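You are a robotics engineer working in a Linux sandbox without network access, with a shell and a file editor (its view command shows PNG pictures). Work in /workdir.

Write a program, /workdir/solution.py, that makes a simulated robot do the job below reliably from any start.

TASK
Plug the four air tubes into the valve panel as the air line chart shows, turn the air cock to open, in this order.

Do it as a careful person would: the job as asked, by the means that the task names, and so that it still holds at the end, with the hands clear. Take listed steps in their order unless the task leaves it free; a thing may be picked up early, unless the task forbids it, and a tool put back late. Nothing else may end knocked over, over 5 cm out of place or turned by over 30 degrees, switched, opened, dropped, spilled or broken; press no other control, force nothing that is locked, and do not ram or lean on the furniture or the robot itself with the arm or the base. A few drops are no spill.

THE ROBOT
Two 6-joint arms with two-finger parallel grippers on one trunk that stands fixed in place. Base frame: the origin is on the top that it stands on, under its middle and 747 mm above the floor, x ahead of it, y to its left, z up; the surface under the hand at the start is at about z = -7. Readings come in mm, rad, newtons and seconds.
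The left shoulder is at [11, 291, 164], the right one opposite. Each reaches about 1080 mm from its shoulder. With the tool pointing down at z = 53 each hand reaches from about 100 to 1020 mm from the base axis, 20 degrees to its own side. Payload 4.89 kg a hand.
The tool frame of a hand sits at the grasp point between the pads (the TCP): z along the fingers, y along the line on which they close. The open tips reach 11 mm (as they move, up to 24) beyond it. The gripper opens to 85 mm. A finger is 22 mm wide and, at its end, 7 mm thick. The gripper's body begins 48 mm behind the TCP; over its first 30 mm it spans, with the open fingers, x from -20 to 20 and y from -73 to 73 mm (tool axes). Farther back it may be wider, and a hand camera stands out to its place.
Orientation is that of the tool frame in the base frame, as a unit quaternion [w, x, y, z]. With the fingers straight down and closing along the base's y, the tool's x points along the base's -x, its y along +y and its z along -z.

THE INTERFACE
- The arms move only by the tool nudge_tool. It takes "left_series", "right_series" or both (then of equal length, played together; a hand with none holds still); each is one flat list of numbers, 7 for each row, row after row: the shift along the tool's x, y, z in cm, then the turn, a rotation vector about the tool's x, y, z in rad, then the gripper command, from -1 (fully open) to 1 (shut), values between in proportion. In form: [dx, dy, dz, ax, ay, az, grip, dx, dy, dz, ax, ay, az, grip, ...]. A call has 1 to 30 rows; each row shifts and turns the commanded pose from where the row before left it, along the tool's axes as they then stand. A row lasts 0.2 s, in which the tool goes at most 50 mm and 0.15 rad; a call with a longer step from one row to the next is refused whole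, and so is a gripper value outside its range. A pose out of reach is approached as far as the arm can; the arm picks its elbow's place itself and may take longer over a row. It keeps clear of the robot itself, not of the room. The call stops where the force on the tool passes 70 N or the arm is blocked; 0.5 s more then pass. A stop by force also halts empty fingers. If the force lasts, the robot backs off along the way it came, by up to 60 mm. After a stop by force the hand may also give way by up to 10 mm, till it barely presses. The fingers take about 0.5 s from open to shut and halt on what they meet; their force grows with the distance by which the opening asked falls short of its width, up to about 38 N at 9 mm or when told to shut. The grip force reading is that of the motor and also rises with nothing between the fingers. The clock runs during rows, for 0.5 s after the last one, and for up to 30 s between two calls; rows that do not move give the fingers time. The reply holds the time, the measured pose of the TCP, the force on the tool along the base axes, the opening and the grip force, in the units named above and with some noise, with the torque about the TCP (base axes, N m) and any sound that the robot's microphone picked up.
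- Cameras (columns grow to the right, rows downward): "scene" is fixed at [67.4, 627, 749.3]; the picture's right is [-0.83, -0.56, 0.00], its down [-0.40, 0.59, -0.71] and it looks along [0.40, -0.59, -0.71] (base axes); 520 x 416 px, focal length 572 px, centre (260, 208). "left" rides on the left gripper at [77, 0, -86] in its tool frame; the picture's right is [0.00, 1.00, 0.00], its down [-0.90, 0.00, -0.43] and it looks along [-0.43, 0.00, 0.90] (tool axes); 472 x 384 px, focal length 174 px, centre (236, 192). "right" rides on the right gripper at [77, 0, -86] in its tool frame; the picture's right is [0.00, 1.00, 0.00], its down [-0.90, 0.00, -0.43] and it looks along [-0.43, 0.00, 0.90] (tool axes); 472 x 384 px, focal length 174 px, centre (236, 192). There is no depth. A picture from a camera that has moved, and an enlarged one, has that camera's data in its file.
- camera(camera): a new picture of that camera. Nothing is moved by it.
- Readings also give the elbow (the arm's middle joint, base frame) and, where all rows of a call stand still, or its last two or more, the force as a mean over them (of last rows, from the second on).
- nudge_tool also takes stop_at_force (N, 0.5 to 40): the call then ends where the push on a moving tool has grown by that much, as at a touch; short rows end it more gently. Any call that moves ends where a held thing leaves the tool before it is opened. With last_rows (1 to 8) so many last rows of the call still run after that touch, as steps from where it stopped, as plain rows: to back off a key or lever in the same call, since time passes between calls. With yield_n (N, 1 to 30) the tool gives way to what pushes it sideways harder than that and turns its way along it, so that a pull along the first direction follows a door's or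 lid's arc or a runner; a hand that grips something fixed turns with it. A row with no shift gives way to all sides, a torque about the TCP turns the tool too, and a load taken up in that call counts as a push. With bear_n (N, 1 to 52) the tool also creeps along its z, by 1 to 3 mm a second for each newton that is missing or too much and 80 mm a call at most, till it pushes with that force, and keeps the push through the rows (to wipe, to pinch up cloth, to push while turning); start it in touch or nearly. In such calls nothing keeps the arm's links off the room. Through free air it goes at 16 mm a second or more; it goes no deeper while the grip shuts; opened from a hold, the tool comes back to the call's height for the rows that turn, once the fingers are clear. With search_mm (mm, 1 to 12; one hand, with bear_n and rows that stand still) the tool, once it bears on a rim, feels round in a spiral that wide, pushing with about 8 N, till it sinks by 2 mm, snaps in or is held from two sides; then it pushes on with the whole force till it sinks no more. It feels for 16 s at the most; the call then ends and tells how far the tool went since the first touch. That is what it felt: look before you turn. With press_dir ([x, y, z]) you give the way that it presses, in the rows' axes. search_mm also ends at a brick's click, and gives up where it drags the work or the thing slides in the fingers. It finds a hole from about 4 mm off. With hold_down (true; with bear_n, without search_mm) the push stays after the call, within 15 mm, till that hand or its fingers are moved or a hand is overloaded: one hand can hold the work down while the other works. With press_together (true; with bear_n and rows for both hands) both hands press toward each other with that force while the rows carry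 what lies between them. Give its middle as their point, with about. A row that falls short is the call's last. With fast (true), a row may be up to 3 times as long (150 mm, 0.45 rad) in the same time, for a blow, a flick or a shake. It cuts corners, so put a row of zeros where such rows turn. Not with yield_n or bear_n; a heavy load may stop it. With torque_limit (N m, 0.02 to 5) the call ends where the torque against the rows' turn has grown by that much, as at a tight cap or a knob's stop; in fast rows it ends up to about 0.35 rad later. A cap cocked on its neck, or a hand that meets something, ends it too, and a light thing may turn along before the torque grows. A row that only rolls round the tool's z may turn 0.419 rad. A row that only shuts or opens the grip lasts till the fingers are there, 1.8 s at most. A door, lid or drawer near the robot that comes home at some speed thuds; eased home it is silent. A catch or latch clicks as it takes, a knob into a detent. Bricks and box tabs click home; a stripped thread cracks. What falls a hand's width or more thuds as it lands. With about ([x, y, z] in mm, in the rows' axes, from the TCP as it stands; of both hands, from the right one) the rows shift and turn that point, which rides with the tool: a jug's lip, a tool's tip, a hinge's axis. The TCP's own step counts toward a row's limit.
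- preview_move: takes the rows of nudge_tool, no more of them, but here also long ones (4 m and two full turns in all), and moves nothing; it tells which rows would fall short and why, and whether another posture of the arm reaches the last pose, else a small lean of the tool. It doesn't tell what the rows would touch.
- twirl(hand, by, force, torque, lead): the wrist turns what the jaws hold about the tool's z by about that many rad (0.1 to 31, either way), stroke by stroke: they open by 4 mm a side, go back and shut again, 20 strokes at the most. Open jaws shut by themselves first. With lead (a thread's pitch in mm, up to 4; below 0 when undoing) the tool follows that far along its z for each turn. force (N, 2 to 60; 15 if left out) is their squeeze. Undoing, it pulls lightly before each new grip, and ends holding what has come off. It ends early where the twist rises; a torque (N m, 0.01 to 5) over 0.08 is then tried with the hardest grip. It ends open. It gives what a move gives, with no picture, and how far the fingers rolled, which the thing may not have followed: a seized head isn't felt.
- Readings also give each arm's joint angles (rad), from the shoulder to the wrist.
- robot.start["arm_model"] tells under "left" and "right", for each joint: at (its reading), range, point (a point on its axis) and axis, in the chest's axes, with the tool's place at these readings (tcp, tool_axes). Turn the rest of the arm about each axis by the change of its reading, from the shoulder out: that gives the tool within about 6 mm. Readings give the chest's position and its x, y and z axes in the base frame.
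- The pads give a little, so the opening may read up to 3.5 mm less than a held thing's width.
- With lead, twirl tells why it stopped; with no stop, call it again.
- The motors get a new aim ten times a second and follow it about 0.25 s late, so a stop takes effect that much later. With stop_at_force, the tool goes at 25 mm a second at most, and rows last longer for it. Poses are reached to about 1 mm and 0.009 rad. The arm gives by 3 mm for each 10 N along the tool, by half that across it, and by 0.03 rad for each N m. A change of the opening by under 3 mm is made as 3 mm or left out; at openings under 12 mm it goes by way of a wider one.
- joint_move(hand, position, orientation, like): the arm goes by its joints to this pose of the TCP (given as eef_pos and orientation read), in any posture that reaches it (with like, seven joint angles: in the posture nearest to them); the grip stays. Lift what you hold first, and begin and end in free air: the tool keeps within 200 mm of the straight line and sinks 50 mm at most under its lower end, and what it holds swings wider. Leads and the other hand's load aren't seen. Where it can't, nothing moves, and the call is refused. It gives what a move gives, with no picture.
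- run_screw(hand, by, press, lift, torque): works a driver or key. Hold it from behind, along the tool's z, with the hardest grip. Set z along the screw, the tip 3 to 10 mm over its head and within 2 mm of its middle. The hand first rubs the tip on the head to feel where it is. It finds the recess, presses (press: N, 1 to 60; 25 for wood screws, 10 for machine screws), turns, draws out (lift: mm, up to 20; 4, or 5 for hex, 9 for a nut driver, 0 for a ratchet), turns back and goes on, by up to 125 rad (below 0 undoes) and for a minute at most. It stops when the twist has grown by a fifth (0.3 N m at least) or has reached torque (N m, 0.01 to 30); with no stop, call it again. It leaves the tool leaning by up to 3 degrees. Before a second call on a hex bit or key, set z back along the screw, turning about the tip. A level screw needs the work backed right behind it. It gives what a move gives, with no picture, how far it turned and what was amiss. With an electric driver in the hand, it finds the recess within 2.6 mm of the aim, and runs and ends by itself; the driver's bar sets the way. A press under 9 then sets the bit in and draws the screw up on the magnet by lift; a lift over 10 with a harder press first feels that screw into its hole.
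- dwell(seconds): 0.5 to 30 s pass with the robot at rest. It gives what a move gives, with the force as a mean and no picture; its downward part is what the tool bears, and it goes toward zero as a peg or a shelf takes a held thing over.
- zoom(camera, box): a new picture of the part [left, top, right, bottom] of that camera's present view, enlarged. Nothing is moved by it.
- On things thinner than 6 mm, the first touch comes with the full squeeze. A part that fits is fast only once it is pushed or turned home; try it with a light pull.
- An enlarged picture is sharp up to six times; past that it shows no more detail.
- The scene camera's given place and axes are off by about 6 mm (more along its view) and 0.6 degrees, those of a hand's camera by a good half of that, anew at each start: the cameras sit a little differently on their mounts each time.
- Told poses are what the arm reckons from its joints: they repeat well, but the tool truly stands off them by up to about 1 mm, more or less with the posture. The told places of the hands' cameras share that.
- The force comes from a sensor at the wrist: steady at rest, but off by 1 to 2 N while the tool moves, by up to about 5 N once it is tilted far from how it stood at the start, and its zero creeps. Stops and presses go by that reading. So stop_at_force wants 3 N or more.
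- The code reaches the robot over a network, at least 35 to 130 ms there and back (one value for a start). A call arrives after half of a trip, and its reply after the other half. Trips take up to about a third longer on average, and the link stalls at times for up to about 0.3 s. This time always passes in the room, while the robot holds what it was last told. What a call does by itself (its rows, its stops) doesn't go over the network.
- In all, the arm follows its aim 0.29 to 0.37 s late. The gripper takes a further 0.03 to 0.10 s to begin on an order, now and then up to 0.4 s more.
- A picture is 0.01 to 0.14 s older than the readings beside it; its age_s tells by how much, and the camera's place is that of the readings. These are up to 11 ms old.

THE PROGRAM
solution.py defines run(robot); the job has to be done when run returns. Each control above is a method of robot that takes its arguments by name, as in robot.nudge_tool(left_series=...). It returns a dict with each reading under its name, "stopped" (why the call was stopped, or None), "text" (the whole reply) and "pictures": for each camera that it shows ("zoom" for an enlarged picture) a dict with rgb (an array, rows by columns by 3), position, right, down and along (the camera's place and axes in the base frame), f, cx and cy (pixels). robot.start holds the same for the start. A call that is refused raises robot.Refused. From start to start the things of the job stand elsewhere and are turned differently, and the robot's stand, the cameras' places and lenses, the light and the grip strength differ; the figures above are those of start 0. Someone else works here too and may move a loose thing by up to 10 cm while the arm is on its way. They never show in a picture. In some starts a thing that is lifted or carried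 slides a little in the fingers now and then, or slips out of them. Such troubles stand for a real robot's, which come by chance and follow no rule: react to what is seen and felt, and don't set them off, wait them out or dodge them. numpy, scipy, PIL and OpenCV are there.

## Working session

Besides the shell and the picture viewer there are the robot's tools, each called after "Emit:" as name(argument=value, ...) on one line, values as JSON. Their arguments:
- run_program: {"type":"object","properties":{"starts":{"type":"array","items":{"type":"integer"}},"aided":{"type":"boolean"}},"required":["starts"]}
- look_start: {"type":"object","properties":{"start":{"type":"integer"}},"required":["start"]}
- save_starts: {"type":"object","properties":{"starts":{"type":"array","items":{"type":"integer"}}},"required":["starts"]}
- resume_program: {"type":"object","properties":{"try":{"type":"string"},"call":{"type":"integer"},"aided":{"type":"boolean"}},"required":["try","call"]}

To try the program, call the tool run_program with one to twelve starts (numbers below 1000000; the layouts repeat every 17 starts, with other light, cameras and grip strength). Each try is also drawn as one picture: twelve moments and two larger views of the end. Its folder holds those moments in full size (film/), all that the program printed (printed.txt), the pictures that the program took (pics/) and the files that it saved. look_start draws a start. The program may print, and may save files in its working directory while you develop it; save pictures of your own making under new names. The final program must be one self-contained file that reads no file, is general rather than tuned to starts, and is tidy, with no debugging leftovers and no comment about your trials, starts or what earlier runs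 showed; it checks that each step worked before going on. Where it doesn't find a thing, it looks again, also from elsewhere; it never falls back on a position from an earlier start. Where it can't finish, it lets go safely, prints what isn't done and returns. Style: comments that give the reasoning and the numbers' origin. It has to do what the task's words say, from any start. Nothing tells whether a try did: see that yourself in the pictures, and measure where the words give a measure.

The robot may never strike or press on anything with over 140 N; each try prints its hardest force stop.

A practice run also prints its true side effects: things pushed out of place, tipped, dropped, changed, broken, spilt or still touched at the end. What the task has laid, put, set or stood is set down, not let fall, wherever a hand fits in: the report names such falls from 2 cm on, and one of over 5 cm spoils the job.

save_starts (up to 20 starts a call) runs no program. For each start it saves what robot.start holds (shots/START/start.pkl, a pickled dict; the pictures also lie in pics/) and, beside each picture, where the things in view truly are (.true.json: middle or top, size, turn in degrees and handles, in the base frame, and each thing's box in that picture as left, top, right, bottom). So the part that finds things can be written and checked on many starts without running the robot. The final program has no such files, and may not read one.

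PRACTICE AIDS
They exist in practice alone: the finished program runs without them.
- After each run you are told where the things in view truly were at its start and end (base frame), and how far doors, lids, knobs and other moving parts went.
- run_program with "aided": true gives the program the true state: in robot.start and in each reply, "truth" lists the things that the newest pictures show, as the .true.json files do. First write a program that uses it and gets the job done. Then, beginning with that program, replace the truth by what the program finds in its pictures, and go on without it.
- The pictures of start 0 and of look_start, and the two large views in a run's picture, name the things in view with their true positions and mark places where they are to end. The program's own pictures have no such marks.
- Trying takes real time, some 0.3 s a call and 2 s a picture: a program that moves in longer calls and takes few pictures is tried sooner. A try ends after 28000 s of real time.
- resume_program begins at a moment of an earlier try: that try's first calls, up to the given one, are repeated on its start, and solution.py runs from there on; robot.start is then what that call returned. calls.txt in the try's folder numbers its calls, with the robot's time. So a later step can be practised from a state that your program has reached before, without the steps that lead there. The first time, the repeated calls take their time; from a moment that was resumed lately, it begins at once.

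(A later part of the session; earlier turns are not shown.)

Emit:
run_program(starts=[2006,2007,2008,2009,2010,2011,2012,2013,2014,2015,2016,2017])

```text
start 2006: the program ran to its end; ended at 581 s after 316 calls; force stops 0; side effects: none; picture: runs/054_start2006/film.png
truly, at the start (base frame, mm): blue air tube middle [402.0, 107.0, -2.0]; blue air plug middle [393.0, 307.0, -1.0], turned 7.0 degrees; blue air plug middle [370.0, -90.0, 0.0], turned -177.0 degrees; yellow air tube middle [404.0, -102.0, -3.0]; yellow air plug middle [399.0, 96.0, -1.0], turned -147.0 degrees; yellow air plug middle [457.0, -292.0, -1.0], turned 18.0 degrees; red air tube middle [457.0, 65.0, -3.0]; red air plug middle [491.0, 262.0, -1.0], turned 162.0 degrees; red air plug middle [458.0, -135.0, -1.0], turned -6.0 degrees; green air tube middle [492.0, -2.0, -3.0]; green air plug middle [490.0, 199.0, -1.0], turned 175.0 degrees; green air plug middle [497.0, -202.0, -1.0], turned -8.0 degrees; air cock middle [263.0, -229.0, 37.0], turned to 0.0 degrees (shut 0.0, open 90.0); air line chart middle [630.0, 104.0, 118.0], turned -95.0 degrees
truly, at the end (base frame, mm): blue air tube middle [254.0, 29.0, 149.0]; blue air plug middle [235.0, 99.0, 51.0], turned 153.0 degrees; blue air plug middle [252.0, -67.0, 51.0], turned -55.0 degrees; yellow air tube middle [247.0, 141.0, 150.0]; yellow air plug middle [237.0, 64.0, 51.0], turned -163.0 degrees; yellow air plug middle [243.0, 234.0, 51.0], turned 40.0 degrees; red air tube middle [263.0, -70.0, 145.0]; red air plug middle [238.0, 30.0, 51.0], turned -130.0 degrees; red air plug middle [254.0, -138.0, 51.0], turned 38.0 degrees; green air tube middle [250.0, 90.0, 150.0]; green air plug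 middle [245.0, 162.0, 51.0], turned 142.0 degrees; green air plug middle [239.0, -4.0, 51.0], turned -28.0 degrees; air cock middle [292.0, -256.0, 37.0], turned to 90.0 degrees (shut 0.0, open 90.0)
truly, parts that move: air cock turns from 0 (shut) to 90 (open) degrees: 0 at the start, 0 to 90 on the way, 90 at the end

start 2007: the program ran to its end; ended at 534 s after 307 calls; force stops 0; side effects: none; picture: runs/054_start2007/film.png
truly, at the start (base frame, mm): blue air tube middle [383.0, -87.0, 2.0]; blue air plug middle [372.0, 114.0, 5.0], turned -174.0 degrees; blue air plug middle [371.0, -288.0, 5.0], turned -6.0 degrees; yellow air tube middle [339.0, -10.0, 2.0]; yellow air plug middle [357.0, 190.0, 5.0], turned -1.0 degrees; yellow air plug middle [298.0, -204.0, 5.0], turned 176.0 degrees; red air tube middle [397.0, -65.0, 4.0]; red air plug middle [463.0, 126.0, 5.0], turned -20.0 degrees; red air plug middle [327.0, -254.0, 5.0], turned 159.0 degrees; green air tube middle [550.0, 16.0, 2.0]; green air plug middle [569.0, 214.0, 5.0], turned -177.0 degrees; green air plug middle [485.0, -174.0, 5.0], turned -26.0 degrees; air cock middle [201.0, -233.0, 44.0], turned to 0.0 degrees (shut 0.0, open 90.0); air line chart middle [641.0, -72.0, 132.0], turned -105.0 degrees
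truly, at the end (base frame, mm): blue air tube middle [268.0, 29.0, 150.0]; blue air plug middle [232.0, -69.0, 58.0], turned 122.0 degrees; blue air plug middle [258.0, 100.0, 58.0], turned -49.0 degrees; yellow air tube middle [272.0, 157.0, 158.0]; yellow air plug middle [300.0, 232.0, 58.0], turned 129.0 degrees; yellow air plug middle [250.0, 65.0, 58.0], turned -56.0 degrees; red air tube middle [245.0, -45.0, 154.0]; red air plug middle [216.0, -141.0, 58.0], turned 147.0 degrees; red air plug middle [242.0, 31.0, 58.0], turned -87.0 degrees; green air tube middle [284.0, 84.0, 152.0]; green air plug middle [284.0, 160.0, 58.0], turned 114.0 degrees; green air plug middle [235.0, -4.0, 58.0], turned -96.0 degrees; air cock middle [223.0, -268.0, 44.0], turned to 90.0 degrees (shut 0.0, open 90.0)
truly, parts that move: air cock turns from 0 (shut) to 90 (open) degrees: 0 at the start, 0 to 90 on the way, 90 at the end

start 2008: the program ran to its end; ended at 635 s after 351 calls; force stops 0; side effects: none; picture: runs/054_start2008/film.png
truly, at the start (base frame, mm): blue air tube middle [322.0, 74.0, 1.0]; blue air plug middle [323.0, 275.0, 3.0], turned -7.0 degrees; blue air plug middle [336.0, -127.0, 3.0], turned -174.0 degrees; yellow air tube middle [369.0, 98.0, 1.0]; yellow air plug middle [362.0, 299.0, 3.0], turned 2.0 degrees; yellow air plug middle [373.0, -104.0, 3.0], turned -180.0 degrees; red air tube middle [411.0, 122.0, 3.0]; red air plug middle [417.0, 321.0, 4.0], turned -10.0 degrees; red air plug middle [423.0, -79.0, 3.0], turned -175.0 degrees; green air tube middle [402.0, 30.0, 3.0]; green air plug middle [415.0, 216.0, 4.0], turned -61.0 degrees; green air plug middle [403.0, -167.0, 3.0], turned 8.0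 degrees; air cock middle [256.0, -214.0, 41.0], turned to 0.0 degrees (shut 0.0, open 90.0); air line chart middle [603.0, 119.0, 133.0], turned -84.0 degrees
truly, at the end (base frame, mm): blue air tube middle [237.0, 7.0, 147.0]; blue air plug middle [238.0, -54.0, 55.0], turned -130.0 degrees; blue air plug middle [215.0, 110.0, 55.0], turned 57.0 degrees; yellow air tube middle [217.0, 169.0, 155.0]; yellow air plug middle [217.0, 76.0, 55.0], turned 156.0 degrees; yellow air plug middle [216.0, 245.0, 55.0], turned -25.0 degrees; red air tube middle [251.0, -49.0, 151.0]; red air plug middle [243.0, -125.0, 55.0], turned -110.0 degrees; red air plug middle [220.0, 42.0, 56.0], turned 59.0 degrees; green air tube middle [243.0, 99.0, 144.0]; green air plug middle [222.0, 8.0, 55.0], turned 131.0 degrees; green air plug middle [221.0, 174.0, 55.0], turned -49.0 degrees; air cock middle [286.0, -241.0, 41.0], turned to 90.0 degrees (shut 0.0, open 90.0)
truly, parts that move: air cock turns from 0 (shut) to 90 (open) degrees: 0 at the start, 0 to 90 on the way, 90 at the end

start 2009: the program ran to its end; ended at 890 s after 535 calls; force stops 0; side effects: none; picture: runs/054_start2009/film.png
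truly, at the start (base frame, mm): blue air tube middle [286.0, 105.0, 0.0]; blue air plug middle [234.0, 298.0, 3.0], turned 4.0 degrees; blue air plug middle [359.0, -83.0, 3.0], turned -157.0 degrees; yellow air tube middle [442.0, 30.0, 0.0]; yellow air plug middle [362.0, 215.0, 3.0], turned -156.0 degrees; yellow air plug middle [515.0, -158.0, 3.0], turned 28.0 degrees; red air tube middle [342.0, 69.0, 0.0]; red air plug middle [294.0, 266.0, 3.0], turned -167.0 degrees; red air plug middle [391.0, -126.0, 3.0], turned 14.0 degrees; green air tube middle [539.0, -1.0, 4.0]; green air plug middle [435.0, 151.0, 3.0], turned -130.0 degrees; green air plug middle [696.0, -100.0, 4.0], turned 23.0 degrees; air cock middle [279.0, -207.0, 42.0], turned to 0.0 degrees (shut 0.0, open 90.0); air line chart middle [599.0, 180.0, 140.0], turned -77.0 degrees
truly, at the end (base frame, mm): blue air tube middle [223.0, 57.0, 144.0]; blue air plug middle [236.0, -48.0, 56.0], turned 70.0 degrees; blue air plug middle [186.0, 114.0, 56.0], turned -43.0 degrees; yellow air tube middle [184.0, 175.0, 156.0]; yellow air plug middle [167.0, 251.0, 56.0], turned 175.0 degrees; yellow air plug middle [195.0, 80.0, 56.0], turned -23.0 degrees; red air tube middle [256.0, -57.0, 137.0]; red air plug middle [252.0, -118.0, 56.0], turned -138.0 degrees; red air plug middle [203.0, 46.0, 56.0], turned 59.0 degrees; green air tube middle [241.0, 115.0, 123.0]; green air plug middle [184.0, 180.0, 56.0], turned 129.0 degrees; green air plug middle [210.0, 13.0, 56.0], turned -71.0 degrees; air cock middle [314.0, -229.0, 42.0], turned to 90.0 degrees (shut 0.0, open 90.0)
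truly, parts that move: air cock turns from 0 (shut) to 90 (open) degrees: 0 at the start, 0 to 90 on the way, 90 at the end

start 2010: the program ran to its end; ended at 566 s after 314 calls; force stops 0; side effects: none; picture: runs/054_start2010/film.png
truly, at the start (base frame, mm): blue air tube middle [408.0, 144.0, -3.0]; blue air plug middle [379.0, 343.0, 0.0], turned 9.0 degrees; blue air plug middle [409.0, -57.0, 0.0], turned 171.0 degrees; yellow air tube middle [416.0, 84.0, -1.0]; yellow air plug middle [356.0, 270.0, 0.0], turned 8.0 degrees; yellow air plug middle [409.0, -114.0, 0.0], turned 169.0 degrees; red air tube middle [450.0, 83.0, -3.0]; red air plug middle [400.0, 277.0, 0.0], turned -160.0 degrees; red air plug middle [478.0, -117.0, 0.0], turned 5.0 degrees; green air tube middle [508.0, 125.0, -3.0]; green air plug middle [456.0, 320.0, 0.0], turned -159.0 degrees; green air plug middle [533.0, -74.0, 0.0], turned 2.0 degrees; air cock middle [294.0, -175.0, 39.0], turned to 0.0 degrees (shut 0.0, open 90.0); air line chart middle [638.0, 224.0, 126.0], turned -81.0 degrees
truly, at the end (base frame, mm): blue air tube middle [273.0, 97.0, 140.0]; blue air plug middle [230.0, 156.0, 53.0], turned 154.0 degrees; blue air plug middle [266.0, -11.0, 53.0], turned -58.0 degrees; yellow air tube middle [228.0, 207.0, 155.0]; yellow air plug middle [222.0, 295.0, 53.0], turned -148.0 degrees; yellow air plug middle [235.0, 121.0, 54.0], turned -37.0 degrees; red air tube middle [286.0, -23.0, 130.0]; red air plug middle [240.0, 86.0, 54.0], turned -152.0 degrees; red air plug middle [275.0, -84.0, 53.0], turned 45.0 degrees; green air tube middle [232.0, 142.0, 154.0]; green air plug middle [245.0, 51.0, 53.0], turned 126.0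 degrees; green air plug middle [232.0, 222.0, 53.0], turned -31.0 degrees; air cock middle [328.0, -200.0, 39.0], turned to 90.0 degrees (shut 0.0, open 90.0)
truly, parts that move: air cock turns from 0 (shut) to 90 (open) degrees: 0 at the start, 0 to 90 on the way, 90 at the end

start 2011: the program ran to its end; ended at 593 s after 317 calls; force stops 0; side effects: none; picture: runs/054_start2011/film.png
truly, at the start (base frame, mm): blue air tube middle [368.0, 35.0, 1.0]; blue air plug middle [387.0, 236.0, 4.0], turned -179.0 degrees; blue air plug middle [357.0, -165.0, 4.0], turned -4.0 degrees; yellow air tube middle [489.0, 62.0, 1.0]; yellow air plug middle [472.0, 263.0, 4.0], turned -173.0 degrees; yellow air plug middle [471.0, -134.0, 4.0], turned -23.0 degrees; red air tube middle [506.0, 114.0, 1.0]; red air plug middle [502.0, 316.0, 4.0], turned -180.0 degrees; red air plug middle [506.0, -88.0, 4.0], turned -11.0 degrees; green air tube middle [531.0, -58.0, 1.0]; green air plug middle [547.0, 142.0, 4.0], turned -179.0 degrees; green air plug middle [475.0, -251.0, 4.0], turned -25.0 degrees; air cock middle [258.0, -229.0, 43.0], turned to 0.0 degrees (shut 0.0, open 90.0); air line chart middle [649.0, 63.0, 123.0], turned -94.0 degrees
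truly, at the end (base frame, mm): blue air tube middle [283.0, 38.0, 150.0]; blue air plug middle [259.0, 108.0, 57.0], turned 151.0 degrees; blue air plug middle [262.0, -63.0, 57.0], turned -82.0 degrees; yellow air tube middle [277.0, 163.0, 157.0]; yellow air plug middle [257.0, 73.0, 57.0], turned 135.0 degrees; yellow air plug middle [279.0, 246.0, 57.0], turned 24.0 degrees; red air tube middle [278.0, -71.0, 144.0]; red air plug middle [255.0, 38.0, 57.0], turned -175.0 degrees; red air plug middle [257.0, -136.0, 57.0], turned 41.0 degrees; green air tube middle [269.0, 100.0, 156.0]; green air plug middle [254.0, 3.0, 57.0], turned 107.0 degrees; green air plug middle [275.0, 172.0, 57.0], turned -28.0 degrees; air cock middle [286.0, -260.0, 43.0], turned to 90.0 degrees (shut 0.0, open 90.0)
truly, parts that move: air cock turns from 0 (shut) to 90 (open) degrees: 0 at the start, 0 to 90 on the way, 90 at the end

start 2012: the program ran to its end; ended at 570 s after 313 calls; force stops 0; side effects: none; picture: runs/054_start2012/film.png
truly, at the start (base frame, mm): blue air tube middle [250.0, 28.0, -5.0]; blue air plug middle [247.0, 230.0, -2.0], turned -3.0 degrees; blue air plug middle [279.0, -170.0, -2.0], turned -162.0 degrees; yellow air tube middle [366.0, -60.0, -2.0]; yellow air plug middle [297.0, 129.0, -2.0], turned -137.0 degrees; yellow air plug middle [408.0, -257.0, -2.0], turned 7.0 degrees; red air tube middle [353.0, 22.0, -5.0]; red air plug middle [374.0, 223.0, -2.0], turned 172.0 degrees; red air plug middle [344.0, -180.0, -2.0], turned -1.0 degrees; green air tube middle [398.0, 96.0, -5.0]; green air plug middle [382.0, 297.0, -2.0], turned 112.0 degrees; green air plug middle [413.0, -106.0, -2.0], turned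 140.0 degrees; air cock middle [202.0, -228.0, 37.0], turned to 0.0 degrees (shut 0.0, open 90.0); air line chart middle [588.0, 31.0, 121.0], turned -86.0 degrees
truly, at the end (base frame, mm): blue air tube middle [180.0, 29.0, 151.0]; blue air plug middle [189.0, -64.0, 51.0], turned 108.0 degrees; blue air plug middle [169.0, 104.0, 51.0], turned -38.0 degrees; yellow air tube middle [168.0, 160.0, 151.0]; yellow air plug middle [170.0, 69.0, 51.0], turned 137.0 degrees; yellow air plug middle [174.0, 241.0, 51.0], turned -10.0 degrees; red air tube middle [188.0, -45.0, 151.0]; red air plug middle [192.0, -137.0, 51.0], turned 127.0 degrees; red air plug middle [172.0, 34.0, 51.0], turned -1.0 degrees; green air tube middle [169.0, 89.0, 151.0]; green air plug middle [174.0, 0.0, 51.0], turned 125.0 degrees; green air plug middle [178.0, 168.0, 51.0], turned -38.0 degrees; air cock middle [232.0, -256.0, 37.0], turned to 90.0 degrees (shut 0.0, open 90.0)
truly, parts that move: air cock turns from 0 (shut) to 90 (open) degrees: 0 at the start, 0 to 90 on the way, 90 at the end

start 2013: the program ran to its end; ended at 559 s after 309 calls; force stops 0; side effects: none; picture: runs/054_start2013/film.png
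truly, at the start (base frame, mm): blue air tube middle [297.0, 62.0, 2.0]; blue air plug middle [251.0, 258.0, 5.0], turned 8.0 degrees; blue air plug middle [361.0, -129.0, 5.0], turned -160.0 degrees; yellow air tube middle [360.0, -42.0, 2.0]; yellow air plug middle [304.0, 152.0, 5.0], turned 18.0 degrees; yellow air plug middle [404.0, -238.0, 5.0], turned -169.0 degrees; red air tube middle [390.0, 178.0, 2.0]; red air plug middle [386.0, 380.0, 5.0], turned -179.0 degrees; red air plug middle [397.0, -23.0, 5.0], turned 2.0 degrees; green air tube middle [420.0, 38.0, 2.0]; green air plug middle [400.0, 238.0, 5.0], turned -180.0 degrees; green air plug middle [479.0, -153.0, 5.0], turned 25.0 degrees; air cock middle [206.0, -187.0, 43.0], turned to 0.0 degrees (shut 0.0, open 90.0); air line chart middle [548.0, 91.0, 125.0], turned -87.0 degrees
truly, at the end (base frame, mm): blue air tube middle [184.0, 69.0, 156.0]; blue air plug middle [190.0, -25.0, 57.0], turned 136.0 degrees; blue air plug middle [167.0, 140.0, 57.0], turned -41.0 degrees; yellow air tube middle [175.0, 195.0, 157.0]; yellow air plug middle [170.0, 106.0, 57.0], turned 157.0 degrees; yellow air plug middle [170.0, 275.0, 57.0], turned -32.0 degrees; red air tube middle [193.0, -1.0, 155.0]; red air plug middle [194.0, -97.0, 57.0], turned 109.0 degrees; red air plug middle [172.0, 71.0, 57.0], turned -30.0 degrees; green air tube middle [177.0, 129.0, 156.0]; green air plug middle [175.0, 203.0, 57.0], turned 127.0 degrees; green air plug middle [174.0, 37.0, 57.0], turned -50.0 degrees; air cock middle [236.0, -214.0, 43.0], turned to 90.0 degrees (shut 0.0, open 90.0)
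truly, parts that move: air cock turns from 0 (shut) to 90 (open) degrees: 0 at the start, 0 to 90 on the way, 90 at the end

start 2014: the program ran to its end; ended at 575 s after 319 calls; force stops 0; side effects: none; picture: runs/054_start2014/film.png
truly, at the start (base frame, mm): blue air tube middle [436.0, 52.0, -2.0]; blue air plug middle [389.0, 248.0, 0.0], turned -139.0 degrees; blue air plug middle [461.0, -148.0, 0.0], turned 2.0 degrees; yellow air tube middle [403.0, 104.0, -3.0]; yellow air plug middle [419.0, 305.0, 0.0], turned 168.0 degrees; yellow air plug middle [387.0, -97.0, 0.0], turned 13.0 degrees; red air tube middle [495.0, 7.0, -1.0]; red air plug middle [442.0, 201.0, -1.0], turned -166.0 degrees; red air plug middle [554.0, -187.0, -1.0], turned 18.0 degrees; green air tube middle [486.0, -40.0, -1.0]; green air plug middle [497.0, 160.0, 0.0], turned -6.0 degrees; green air plug middle [472.0, -240.0, 0.0], turned -179.0 degrees; air cock middle [260.0, -203.0, 39.0], turned to 0.0 degrees (shut 0.0, open 90.0); air line chart middle [642.0, 115.0, 130.0], turned -93.0 degrees
truly, at the end (base frame, mm): blue air tube middle [244.0, 68.0, 149.0]; blue air plug middle [239.0, 134.0, 53.0], turned 134.0 degrees; blue air plug middle [252.0, -36.0, 53.0], turned -47.0 degrees; yellow air tube middle [247.0, 191.0, 154.0]; yellow air plug middle [250.0, 272.0, 53.0], turned 145.0 degrees; yellow air plug middle [240.0, 99.0, 53.0], turned -33.0 degrees; red air tube middle [268.0, -46.0, 140.0]; red air plug middle [253.0, -110.0, 53.0], turned -152.0 degrees; red air plug middle [240.0, 63.0, 53.0], turned 33.0 degrees; green air tube middle [248.0, 106.0, 153.0]; green air plug middle [241.0, 28.0, 53.0], turned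 -80.0 degrees; green air plug middle [251.0, 198.0, 53.0], turned -166.0 degrees; air cock middle [289.0, -232.0, 39.0], turned to 90.0 degrees (shut 0.0, open 90.0)
truly, parts that move: air cock turns from 0 (shut) to 90 (open) degrees: 0 at the start, 0 to 90 on the way, 90 at the end

start 2015: the program ran to its end; ended at 597 s after 319 calls; force stops 0; side effects: none; picture: runs/054_start2015/film.png
truly, at the start (base frame, mm): blue air tube middle [393.0, -70.0, -4.0]; blue air plug middle [327.0, 102.0, -2.0], turned -121.0 degrees; blue air plug middle [387.0, -264.0, -2.0], turned -24.0 degrees; yellow air tube middle [336.0, 40.0, -5.0]; yellow air plug middle [334.0, 242.0, -3.0], turned -173.0 degrees; yellow air plug middle [315.0, -161.0, -3.0], turned -6.0 degrees; red air tube middle [377.0, 149.0, -5.0]; red air plug middle [310.0, 338.0, -3.0], turned -154.0 degrees; red air plug middle [411.0, -50.0, -3.0], turned 5.0 degrees; green air tube middle [424.0, 55.0, -5.0]; green air plug middle [424.0, 256.0, -3.0], turned -9.0 degrees; green air plug middle [468.0, -140.0, -3.0], turned -160.0 degrees; air cock middle [264.0, -253.0, 37.0], turned to 0.0 degrees (shut 0.0, open 90.0); air line chart middle [575.0, 117.0, 125.0], turned -76.0 degrees
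truly, at the end (base frame, mm): blue air tube middle [212.0, -29.0, 88.0]; blue air plug middle [181.0, 81.0, 52.0], turned 143.0 degrees; blue air plug middle [225.0, -88.0, 52.0], turned 87.0 degrees; yellow air tube middle [172.0, 140.0, 152.0]; yellow air plug middle [188.0, 46.0, 52.0], turned 152.0 degrees; yellow air plug middle [166.0, 222.0, 52.0], turned 0.0 degrees; red air tube middle [239.0, -107.0, 119.0]; red air plug middle [240.0, -161.0, 52.0], turned -140.0 degrees; red air plug middle [194.0, 10.0, 52.0], turned 30.0 degrees; green air tube middle [188.0, 69.0, 153.0]; green air plug middle [180.0, 148.0, 52.0], turned 173.0 degrees; green air plug middle [202.0, -25.0, 52.0], turned -40.0 degrees; air cock middle [299.0, -277.0, 37.0], turned to 90.0 degrees (shut 0.0, open 90.0)
truly, parts that move: air cock turns from 0 (shut) to 90 (open) degrees: 0 at the start, 0 to 90 on the way, 90 at the end

start 2016: the program ran to its end; ended at 554 s after 325 calls; force stops 0; side effects: none; picture: runs/054_start2016/film.png
truly, at the start (base frame, mm): blue air tube middle [396.0, 68.0, -3.0]; blue air plug middle [325.0, 253.0, -2.0], turned 6.0 degrees; blue air plug middle [415.0, -129.0, -2.0], turned 176.0 degrees; yellow air tube middle [303.0, 132.0, -5.0]; yellow air plug middle [241.0, 323.0, -2.0], turned 18.0 degrees; yellow air plug middle [341.0, -61.0, -2.0], turned 179.0 degrees; red air tube middle [334.0, 216.0, -5.0]; red air plug middle [236.0, 387.0, -2.0], turned -140.0 degrees; red air plug middle [378.0, 23.0, -2.0], turned 4.0 degrees; green air tube middle [432.0, 184.0, -5.0]; green air plug middle [377.0, 376.0, -2.0], turned -157.0 degrees; green air plug middle [441.0, -14.0, -2.0], turned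 -7.0 degrees; air cock middle [239.0, -163.0, 35.0], turned to 0.0 degrees (shut 0.0, open 90.0); air line chart middle [579.0, 72.0, 120.0], turned -86.0 degrees
truly, at the end (base frame, mm): blue air tube middle [195.0, 59.0, 145.0]; blue air plug middle [157.0, 147.0, 50.0], turned -71.0 degrees; blue air plug middle [201.0, -9.0, 49.0], turned 41.0 degrees; yellow air tube middle [187.0, 176.0, 127.0]; yellow air plug middle [142.0, 277.0, 49.0], turned -73.0 degrees; yellow air plug middle [164.0, 114.0, 49.0], turned 44.0 degrees; red air tube middle [218.0, -9.0, 141.0]; red air plug middle [171.0, 81.0, 49.0], turned -140.0 degrees; red air plug middle [216.0, -78.0, 49.0], turned 70.0 degrees; green air tube middle [187.0, 103.0, 129.0]; green air plug middle [178.0, 48.0, 49.0], turned -131.0 degrees; green air plug middle [156.0, 209.0, 49.0], turned 72.0 degrees; air cock middle [272.0, -184.0, 35.0], turned to 90.0 degrees (shut 0.0, open 90.0)
truly, parts that move: air cock turns from 0 (shut) to 90 (open) degrees: 0 at the start, 0 to 90 on the way, 90 at the end

start 2017: the program ran to its end; ended at 560 s after 316 calls; force stops 0; side effects: none; picture: runs/054_start2017/film.png
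truly, at the start (base frame, mm): blue air tube middle [186.0, 109.0, 4.0]; blue air plug middle [65.0, 271.0, 7.0], turned 37.0 degrees; blue air plug middle [302.0, -57.0, 7.0], turned -147.0 degrees; yellow air tube middle [326.0, -7.0, 6.0]; yellow air plug middle [254.0, 179.0, 7.0], turned 8.0 degrees; yellow air plug middle [440.0, -171.0, 7.0], turned -137.0 degrees; red air tube middle [264.0, 82.0, 4.0]; red air plug middle [138.0, 240.0, 7.0], turned 127.0 degrees; red air plug middle [405.0, -62.0, 7.0], turned 151.0 degrees; green air tube middle [251.0, 147.0, 5.0]; green air plug middle [142.0, 317.0, 7.0], turned -144.0 degrees; green air plug middle [339.0, -34.0, 7.0], turned 1.0 degrees; air cock middle [275.0, -239.0, 46.0], turned to 0.0 degrees (shut 0.0, open 90.0); air line chart middle [444.0, 224.0, 141.0], turned -59.0 degrees
truly, at the end (base frame, mm): blue air tube middle [142.0, -34.0, 159.0]; blue air plug middle [81.0, 43.0, 61.0], turned -92.0 degrees; blue air plug middle [181.0, -98.0, 61.0], turned 71.0 degrees; yellow air tube middle [83.0, 86.0, 154.0]; yellow air plug middle [100.0, 12.0, 61.0], turned -88.0 degrees; yellow air plug middle [18.0, 168.0, 61.0], turned 32.0 degrees; red air tube middle [175.0, -83.0, 161.0]; red air plug middle [119.0, -18.0, 61.0], turned -175.0 degrees; red air plug middle [220.0, -162.0, 61.0], turned -13.0 degrees; green air tube middle [117.0, 21.0, 156.0]; green air plug middle [137.0, -49.0, 61.0], turned -149.0 degrees; green air plug middle [57.0, 105.0, 61.0], turned 117.0 degrees; air cock middle [315.0, -249.0, 46.0], turned to 90.0 degrees (shut 0.0, open 90.0)
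truly, parts that move: air cock turns from 0 (shut) to 90 (open) degrees: 0 at the start, 0 to 90 on the way, 90 at the end
```

View /workdir/runs/054_start2009/film.png

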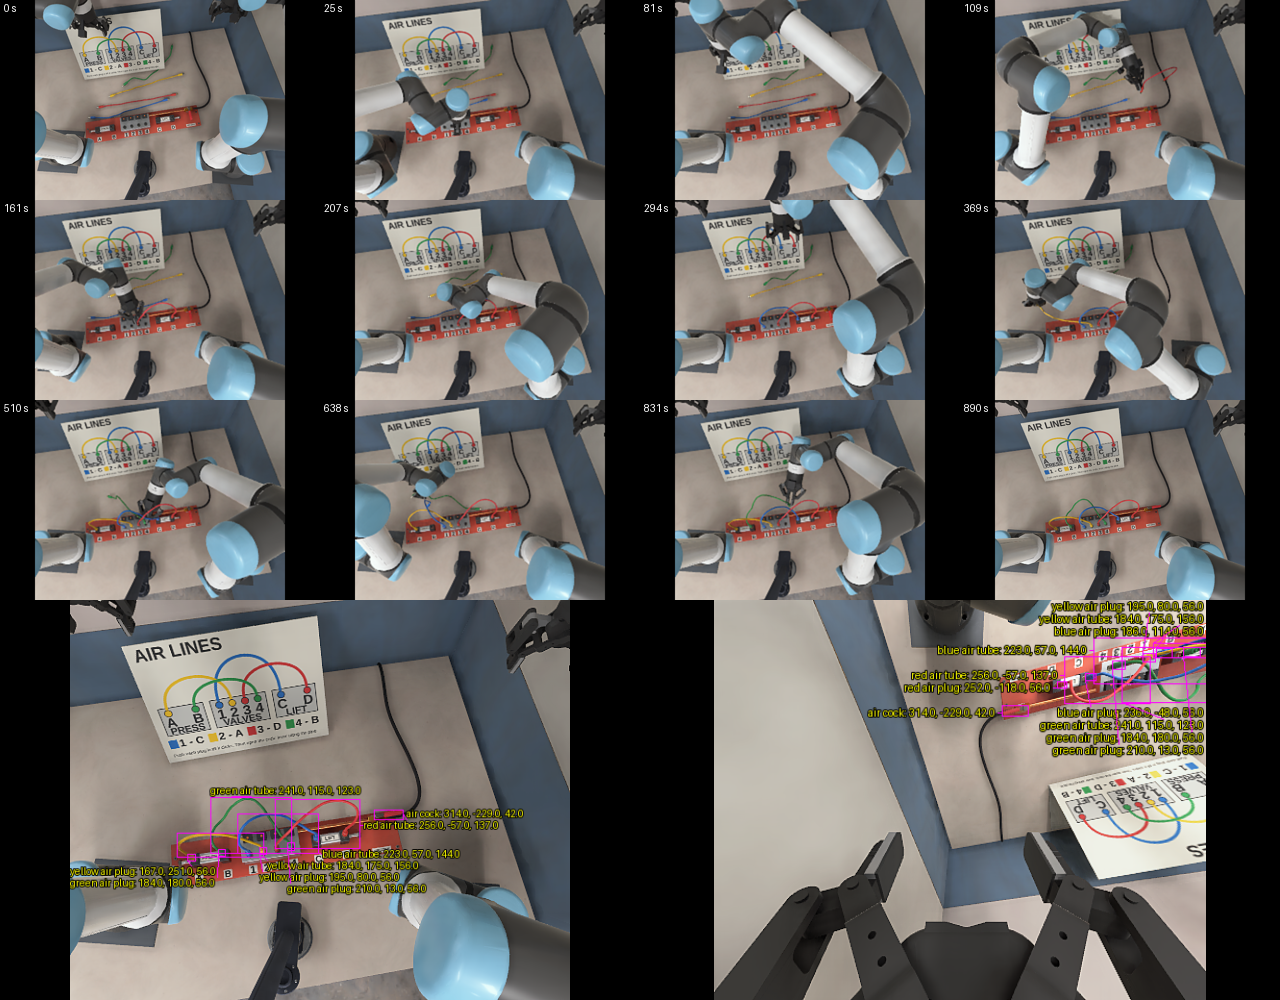

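```bash
cd /workdir && wc -c runs/054*/printed.txt | tail -1; ls runs/054_start2009; cat > t_tmp.py <<'E'
import cv2,glob,json,numpy as np,sys
d=sys.argv[1]; ims=[]
for f in sorted(glob.glob(d+'/pics/*_zoom.png')):
    n=int(f.split('/')[-1][:3])
    if n<int(sys.argv[2]): continue
    im=cv2.resize(cv2.imread(f),(150,122),interpolation=cv2.INTER_AREA); cv2.putText(im,str(n),(2,14),0,.5,(255,255,255),1); ims.append(im)
print(len(ims)); ims+=[0*ims[0]]*(-len(ims)%10)
cv2.imwrite('v/a.png',np.vstack([np.hstack(ims[i:i+10]) for i in range(0,len(ims),10)]))
E
python t_tmp.py runs/054_start2009 52
```

```text
0 total
calls.txt
film
film.png
pics
printed.txt
solution.py
99
```

Emit:
run_program(starts=[2018,2019,2020,2021,2022])

```text
start 2018: the program ran to its end; ended at 610 s after 367 calls; force stops 0; side effects: none; picture: runs/055_start2018/film.png
truly, at the start (base frame, mm): blue air tube middle [272.0, 190.0, -4.0]; blue air plug middle [256.0, 389.0, -1.0], turned -5.0 degrees; blue air plug middle [332.0, 1.0, -1.0], turned -146.0 degrees; yellow air tube middle [456.0, 67.0, -4.0]; yellow air plug middle [338.0, 227.0, -1.0], turned -122.0 degrees; yellow air plug middle [562.0, -102.0, -1.0], turned 25.0 degrees; red air tube middle [385.0, 172.0, -1.0]; red air plug middle [367.0, 372.0, -1.0], turned 7.0 degrees; red air plug middle [392.0, -29.0, -1.0], turned 179.0 degrees; green air tube middle [497.0, 64.0, -1.0]; green air plug middle [402.0, 236.0, -1.0], turned -161.0 degrees; green air plug middle [618.0, -89.0, 0.0], turned -70.0 degrees; air cock middle [276.0, -156.0, 36.0], turned to 0.0 degrees (shut 0.0, open 90.0); air line chart middle [583.0, 226.0, 127.0], turned -81.0 degrees
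truly, at the end (base frame, mm): blue air tube middle [218.0, 85.0, 150.0]; blue air plug middle [239.0, -1.0, 50.0], turned 124.0 degrees; blue air plug middle [195.0, 156.0, 50.0], turned -34.0 degrees; yellow air tube middle [187.0, 215.0, 150.0]; yellow air plug middle [202.0, 123.0, 50.0], turned 144.0 degrees; yellow air plug middle [179.0, 288.0, 50.0], turned -34.0 degrees; red air tube middle [248.0, 0.0, 145.0]; red air plug middle [209.0, 90.0, 50.0], turned -115.0 degrees; red air plug middle [253.0, -70.0, 50.0], turned 32.0 degrees; green air tube middle [235.0, 120.0, 131.0]; green air plug middle [215.0, 57.0, 50.0], turned -86.0 degrees; green air plug middle [193.0, 219.0, 50.0], turned 40.0 degrees; air cock middle [309.0, -178.0, 36.0], turned to 90.0 degrees (shut 0.0, open 90.0)
truly, parts that move: air cock turns from 0 (shut) to 90 (open) degrees: 0 at the start, 0 to 90 on the way, 90 at the end

start 2019: the program ran to its end; ended at 575 s after 316 calls; force stops 0; side effects: none; picture: runs/055_start2019/film.png
truly, at the start (base frame, mm): blue air tube middle [311.0, 215.0, 0.0]; blue air plug middle [230.0, 399.0, 0.0], turned -157.0 degrees; blue air plug middle [399.0, 34.0, 1.0], turned 25.0 degrees; yellow air tube middle [315.0, 109.0, -2.0]; yellow air plug middle [306.0, 309.0, 0.0], turned -4.0 degrees; yellow air plug middle [349.0, -89.0, 0.0], turned -163.0 degrees; red air tube middle [448.0, 32.0, -2.0]; red air plug middle [430.0, 232.0, 0.0], turned -174.0 degrees; red air plug middle [469.0, -168.0, 0.0], turned 7.0 degrees; green air tube middle [504.0, 128.0, -2.0]; green air plug middle [441.0, 318.0, 0.0], turned -153.0 degrees; green air plug middle [545.0, -67.0, 0.0], turned 4.0 degrees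; air cock middle [269.0, -166.0, 38.0], turned to 0.0 degrees (shut 0.0, open 90.0); air line chart middle [630.0, 207.0, 118.0], turned -82.0 degrees
truly, at the end (base frame, mm): blue air tube middle [237.0, 56.0, 147.0]; blue air plug middle [207.0, 151.0, 51.0], turned -124.0 degrees; blue air plug middle [241.0, -9.0, 52.0], turned 74.0 degrees; yellow air tube middle [217.0, 207.0, 151.0]; yellow air plug middle [200.0, 284.0, 52.0], turned 136.0 degrees; yellow air plug middle [212.0, 118.0, 51.0], turned -32.0 degrees; red air tube middle [245.0, -8.0, 149.0]; red air plug middle [217.0, 84.0, 52.0], turned -120.0 degrees; red air plug middle [251.0, -79.0, 52.0], turned 56.0 degrees; green air tube middle [224.0, 144.0, 150.0]; green air plug middle [210.0, 214.0, 51.0], turned 134.0 degrees; green air plug middle [221.0, 51.0, 51.0], turned -60.0 degrees; air cock middle [301.0, -190.0, 38.0], turned to 90.0 degrees (shut 0.0, open 90.0)
truly, parts that move: air cock turns from 0 (shut) to 90 (open) degrees: 0 at the start, 0 to 90 on the way, 90 at the end

start 2020: the program ran to its end; ended at 594 s after 316 calls; force stops 0; side effects: none; picture: runs/055_start2020/film.png
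truly, at the start (base frame, mm): blue air tube middle [353.0, -80.0, -5.0]; blue air plug middle [378.0, 120.0, -2.0], turned 177.0 degrees; blue air plug middle [309.0, -277.0, -2.0], turned -14.0 degrees; yellow air tube middle [397.0, -125.0, -2.0]; yellow air plug middle [445.0, 59.0, -2.0], turned -37.0 degrees; yellow air plug middle [431.0, -302.0, 0.0], turned -108.0 degrees; red air tube middle [452.0, 86.0, 2.0]; red air plug middle [509.0, 277.0, -2.0], turned 173.0 degrees; red air plug middle [423.0, -111.0, -2.0], turned -18.0 degrees; green air tube middle [430.0, -30.0, -4.0]; green air plug middle [460.0, 167.0, -2.0], turned -179.0 degrees; green air plug middle [362.0, -219.0, -2.0], turned -44.0 degrees; air cock middle [198.0, -243.0, 37.0], turned to 0.0 degrees (shut 0.0, open 90.0); air line chart middle [624.0, -26.0, 130.0], turned -99.0 degrees
truly, at the end (base frame, mm): blue air tube middle [238.0, 22.0, 147.0]; blue air plug middle [215.0, -77.0, 52.0], turned 95.0 degrees; blue air plug middle [226.0, 93.0, 51.0], turned -36.0 degrees; yellow air tube middle [253.0, 164.0, 136.0]; yellow air plug middle [221.0, 58.0, 52.0], turned -169.0 degrees; yellow air plug middle [256.0, 228.0, 51.0], turned -64.0 degrees; red air tube middle [236.0, -46.0, 140.0]; red air plug middle [216.0, 23.0, 51.0], turned 126.0 degrees; red air plug middle [205.0, -150.0, 52.0], turned -85.0 degrees; green air tube middle [254.0, 86.0, 143.0]; green air plug middle [246.0, 155.0, 51.0], turned 127.0 degrees; green air plug middle [212.0, -12.0, 52.0], turned -53.0 degrees; air cock middle [224.0, -276.0, 37.0], turned to 90.0 degrees (shut 0.0, open 90.0)
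truly, parts that move: air cock turns from 0 (shut) to 90 (open) degrees: 0 at the start, 0 to 90 on the way, 90 at the end

start 2021: the program ran to its end; ended at 578 s after 313 calls; force stops 0; side effects: none; picture: runs/055_start2021/film.png
truly, at the start (base frame, mm): blue air tube middle [235.0, 101.0, -4.0]; blue air plug middle [300.0, -84.0, -2.0], turned -141.0 degrees; yellow air tube middle [352.0, -56.0, -4.0]; yellow air plug middle [336.0, 145.0, -2.0], turned -179.0 degrees; yellow air plug middle [367.0, -256.0, -2.0], turned 1.0 degrees; red air tube middle [340.0, 157.0, -4.0]; red air plug middle [290.0, 352.0, -2.0], turned 13.0 degrees; red air plug middle [388.0, -39.0, -2.0], turned -169.0 degrees; green air tube middle [363.0, 56.0, 2.0]; green air plug middle [327.0, 249.0, -1.0], turned -24.0 degrees; green air plug middle [443.0, -127.0, -1.0], turned -135.0 degrees; air cock middle [237.0, -233.0, 36.0], turned to 0.0 degrees (shut 0.0, open 90.0); air line chart middle [546.0, 73.0, 122.0], turned -78.0 degrees
truly, at the end (base frame, mm): blue air tube middle [174.0, -1.0, 151.0]; blue air plug middle [199.0, -76.0, 50.0], turned -122.0 degrees; blue air plug middle [156.0, 83.0, 50.0], turned 24.0 degrees; yellow air tube middle [163.0, 139.0, 149.0]; yellow air plug middle [163.0, 50.0, 50.0], turned 152.0 degrees; yellow air plug middle [142.0, 217.0, 50.0], turned -2.0 degrees; red air tube middle [198.0, -52.0, 148.0]; red air plug middle [213.0, -146.0, 50.0], turned 121.0 degrees; red air plug middle [169.0, 16.0, 50.0], turned -28.0 degrees; green air tube middle [169.0, 56.0, 150.0]; green air plug middle [155.0, 147.0, 50.0], turned -95.0 degrees; green air plug middle [176.0, -17.0, 50.0],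 turned 58.0 degrees; air cock middle [270.0, -255.0, 36.0], turned to 90.0 degrees (shut 0.0, open 90.0)
truly, parts that move: air cock turns from 0 (shut) to 90 (open) degrees: 0 at the start, 0 to 90 on the way, 90 at the end

start 2022: the program ran to its end; ended at 611 s after 350 calls; force stops 0; side effects: none; picture: runs/055_start2022/film.png
truly, at the start (base frame, mm): blue air tube middle [313.0, 110.0, 7.0]; blue air plug middle [316.0, 310.0, 5.0], turned -57.0 degrees; blue air plug middle [350.0, -86.0, 5.0], turned -123.0 degrees; yellow air tube middle [399.0, -57.0, 2.0]; yellow air plug middle [429.0, 141.0, 4.0], turned 175.0 degrees; yellow air plug middle [348.0, -252.0, 4.0], turned -17.0 degrees; red air tube middle [327.0, -11.0, 2.0]; red air plug middle [319.0, 190.0, 4.0], turned -178.0 degrees; red air plug middle [337.0, -213.0, 4.0], turned 3.0 degrees; green air tube middle [482.0, 51.0, 2.0]; green air plug middle [484.0, 252.0, 4.0], turned 138.0 degrees; green air plug middle [486.0, -151.0, 4.0], turned 158.0 degrees; air cock middle [265.0, -198.0, 42.0], turned to 0.0 degrees (shut 0.0, open 90.0); air line chart middle [642.0, 57.0, 121.0], turned -86.0 degrees
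truly, at the end (base frame, mm): blue air tube middle [260.0, 59.0, 154.0]; blue air plug middle [257.0, -37.0, 56.0], turned 128.0 degrees; blue air plug middle [243.0, 128.0, 56.0], turned -40.0 degrees; yellow air tube middle [246.0, 182.0, 156.0]; yellow air plug middle [244.0, 93.0, 56.0], turned 138.0 degrees; yellow air plug middle [253.0, 262.0, 56.0], turned 0.0 degrees; red air tube middle [268.0, -37.0, 151.0]; red air plug middle [258.0, -108.0, 56.0], turned -144.0 degrees; red air plug middle [244.0, 60.0, 56.0], turned 56.0 degrees; green air tube middle [246.0, 115.0, 157.0]; green air plug middle [245.0, 26.0, 56.0], turned 122.0 degrees; green air plug middle [254.0, 190.0, 56.0], turned -40.0 degrees; air cock middle [294.0, -226.0, 42.0], turned to 90.0 degrees (shut 0.0, open 90.0)
truly, parts that move: air cock turns from 0 (shut) to 90 (open) degrees: 0 at the start, 0 to 90 on the way, 90 at the end
```

```bash
cd /workdir && sed -i 's/(150,122)/(170,138)/; s/%10/%8/; s/i:i+10/i:i+8/; s/len(ims),10)/len(ims),8)/' t_tmp.py && python t_tmp.py runs/054_start2009 290; awk '$1>=290 && $3!="preview_move" && $4!="preview_move" {d=$2-p; if (d>9 && p) printf "%s:%.0f(+%.0f) ", $1,$2,d; p=$2}' runs/054_start2009/calls.txt
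```

```text
55
371:613(+15) 465:756(+10) 
```

View /workdir/v/a.png

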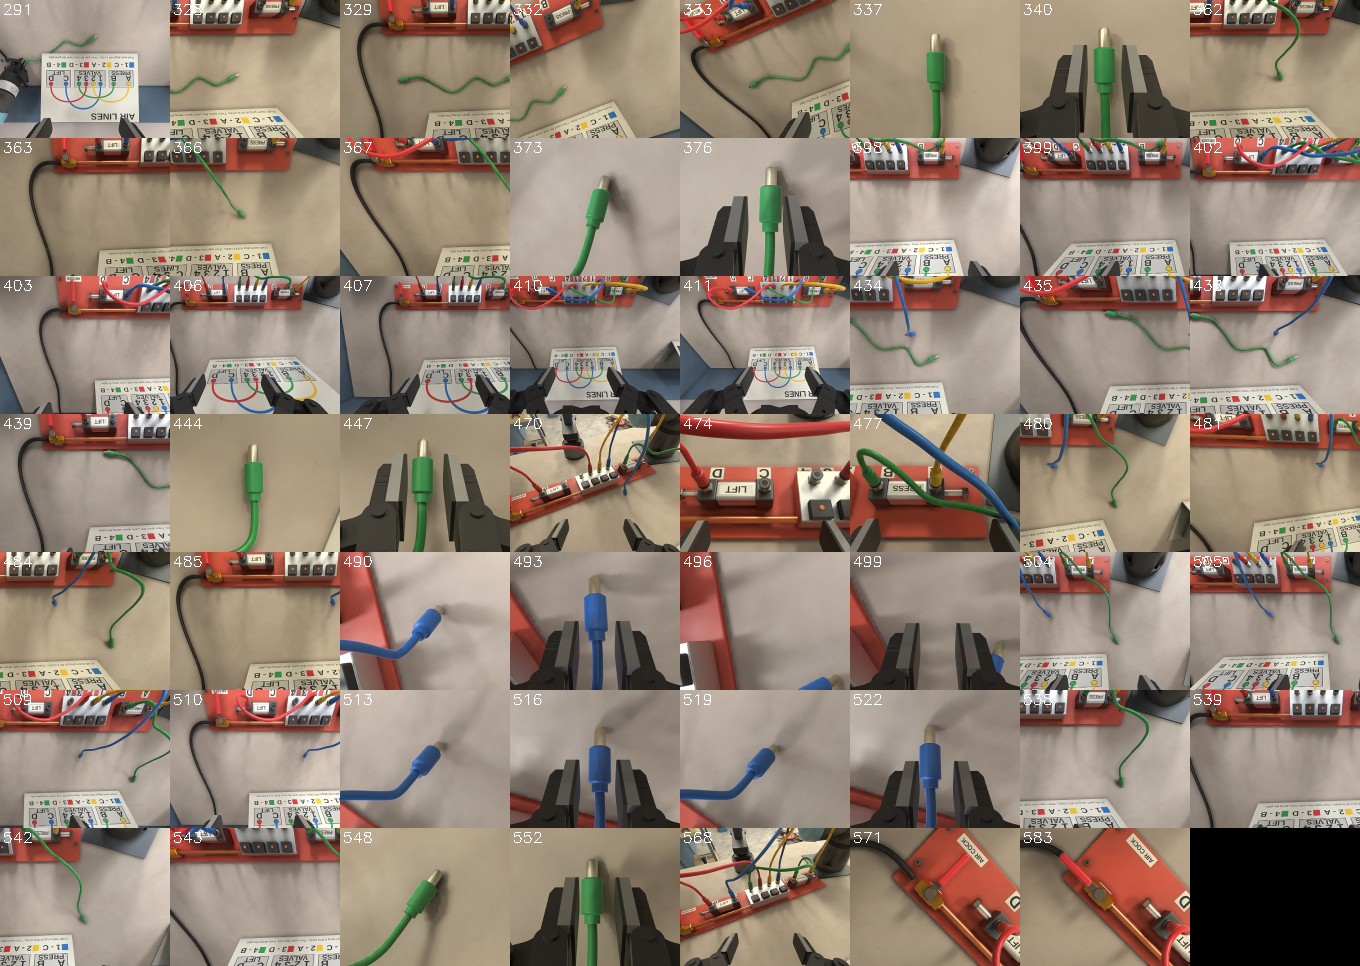

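```bash
cd /workdir && sed -i 's/(170,138)/(113,92)/; s/%8/%12/; s/i:i+8/i:i+12/; s/len(ims),8)/len(ims),12)/' t_tmp.py && python t_tmp.py runs/054_start2008 54 && cp v/a.png v/b.png && python t_tmp.py runs/054_start2008 54 >/dev/null && python t_tmp.py runs/055_start2022 54 && python -c "
import cv2,numpy as np
a,b=cv2.imread('v/b.png'),cv2.imread('v/a.png'); cv2.imwrite('v/c.png',np.vstack([a,0*a[:8],b]))"; md5sum solution.py final_v1.py runs/055_start2022/solution.py; cat runs/05[45]*/printed.txt | wc -c
```

```text
58
58
0615f8f234bbc98493cace1de8975424  solution.py
0615f8f234bbc98493cace1de8975424  final_v1.py
0615f8f234bbc98493cace1de8975424  runs/055_start2022/solution.py
0
```

View /workdir/v/c.png

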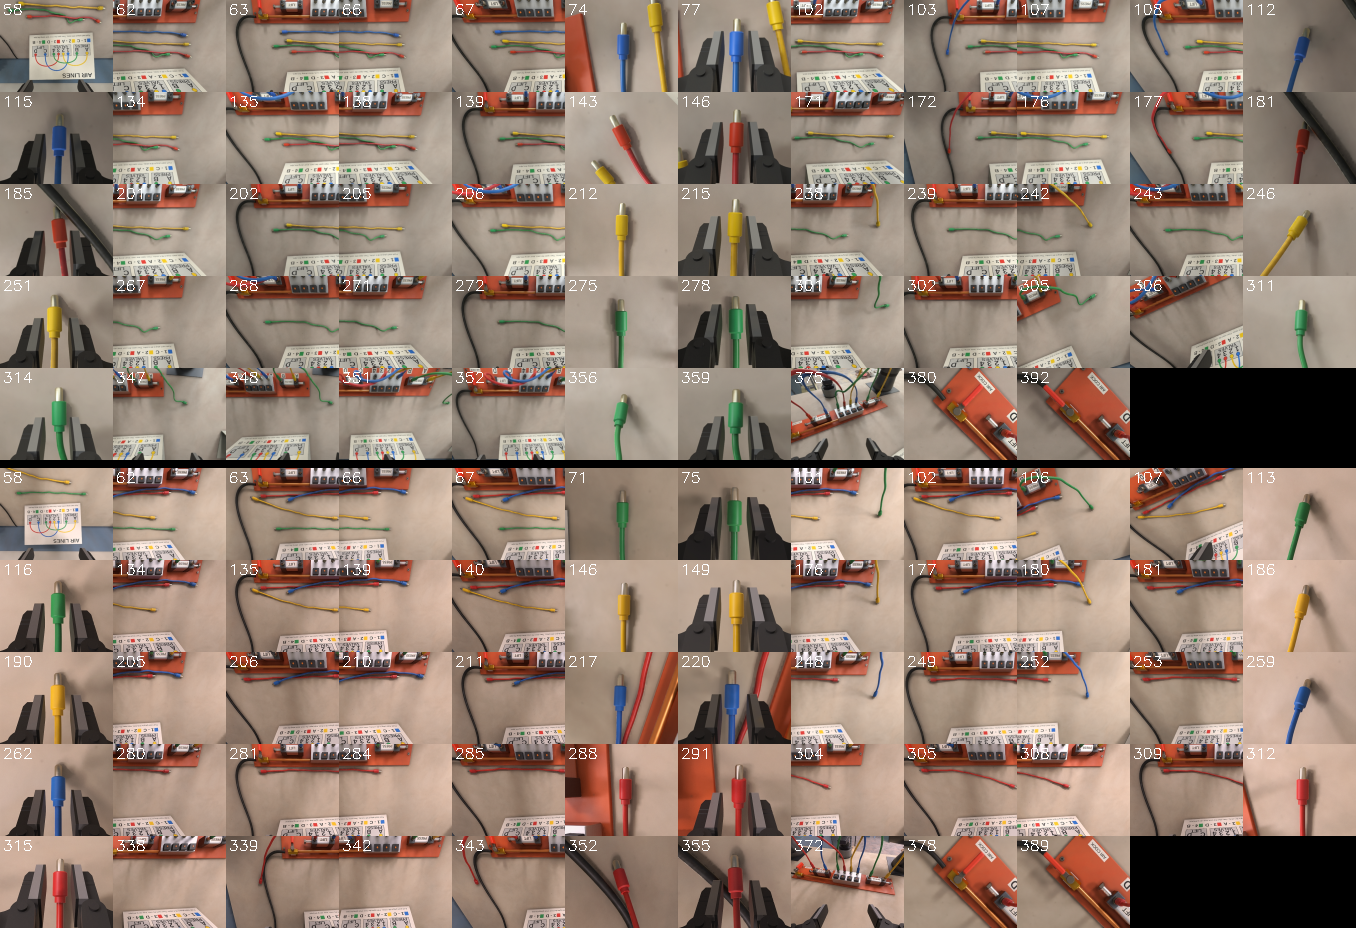

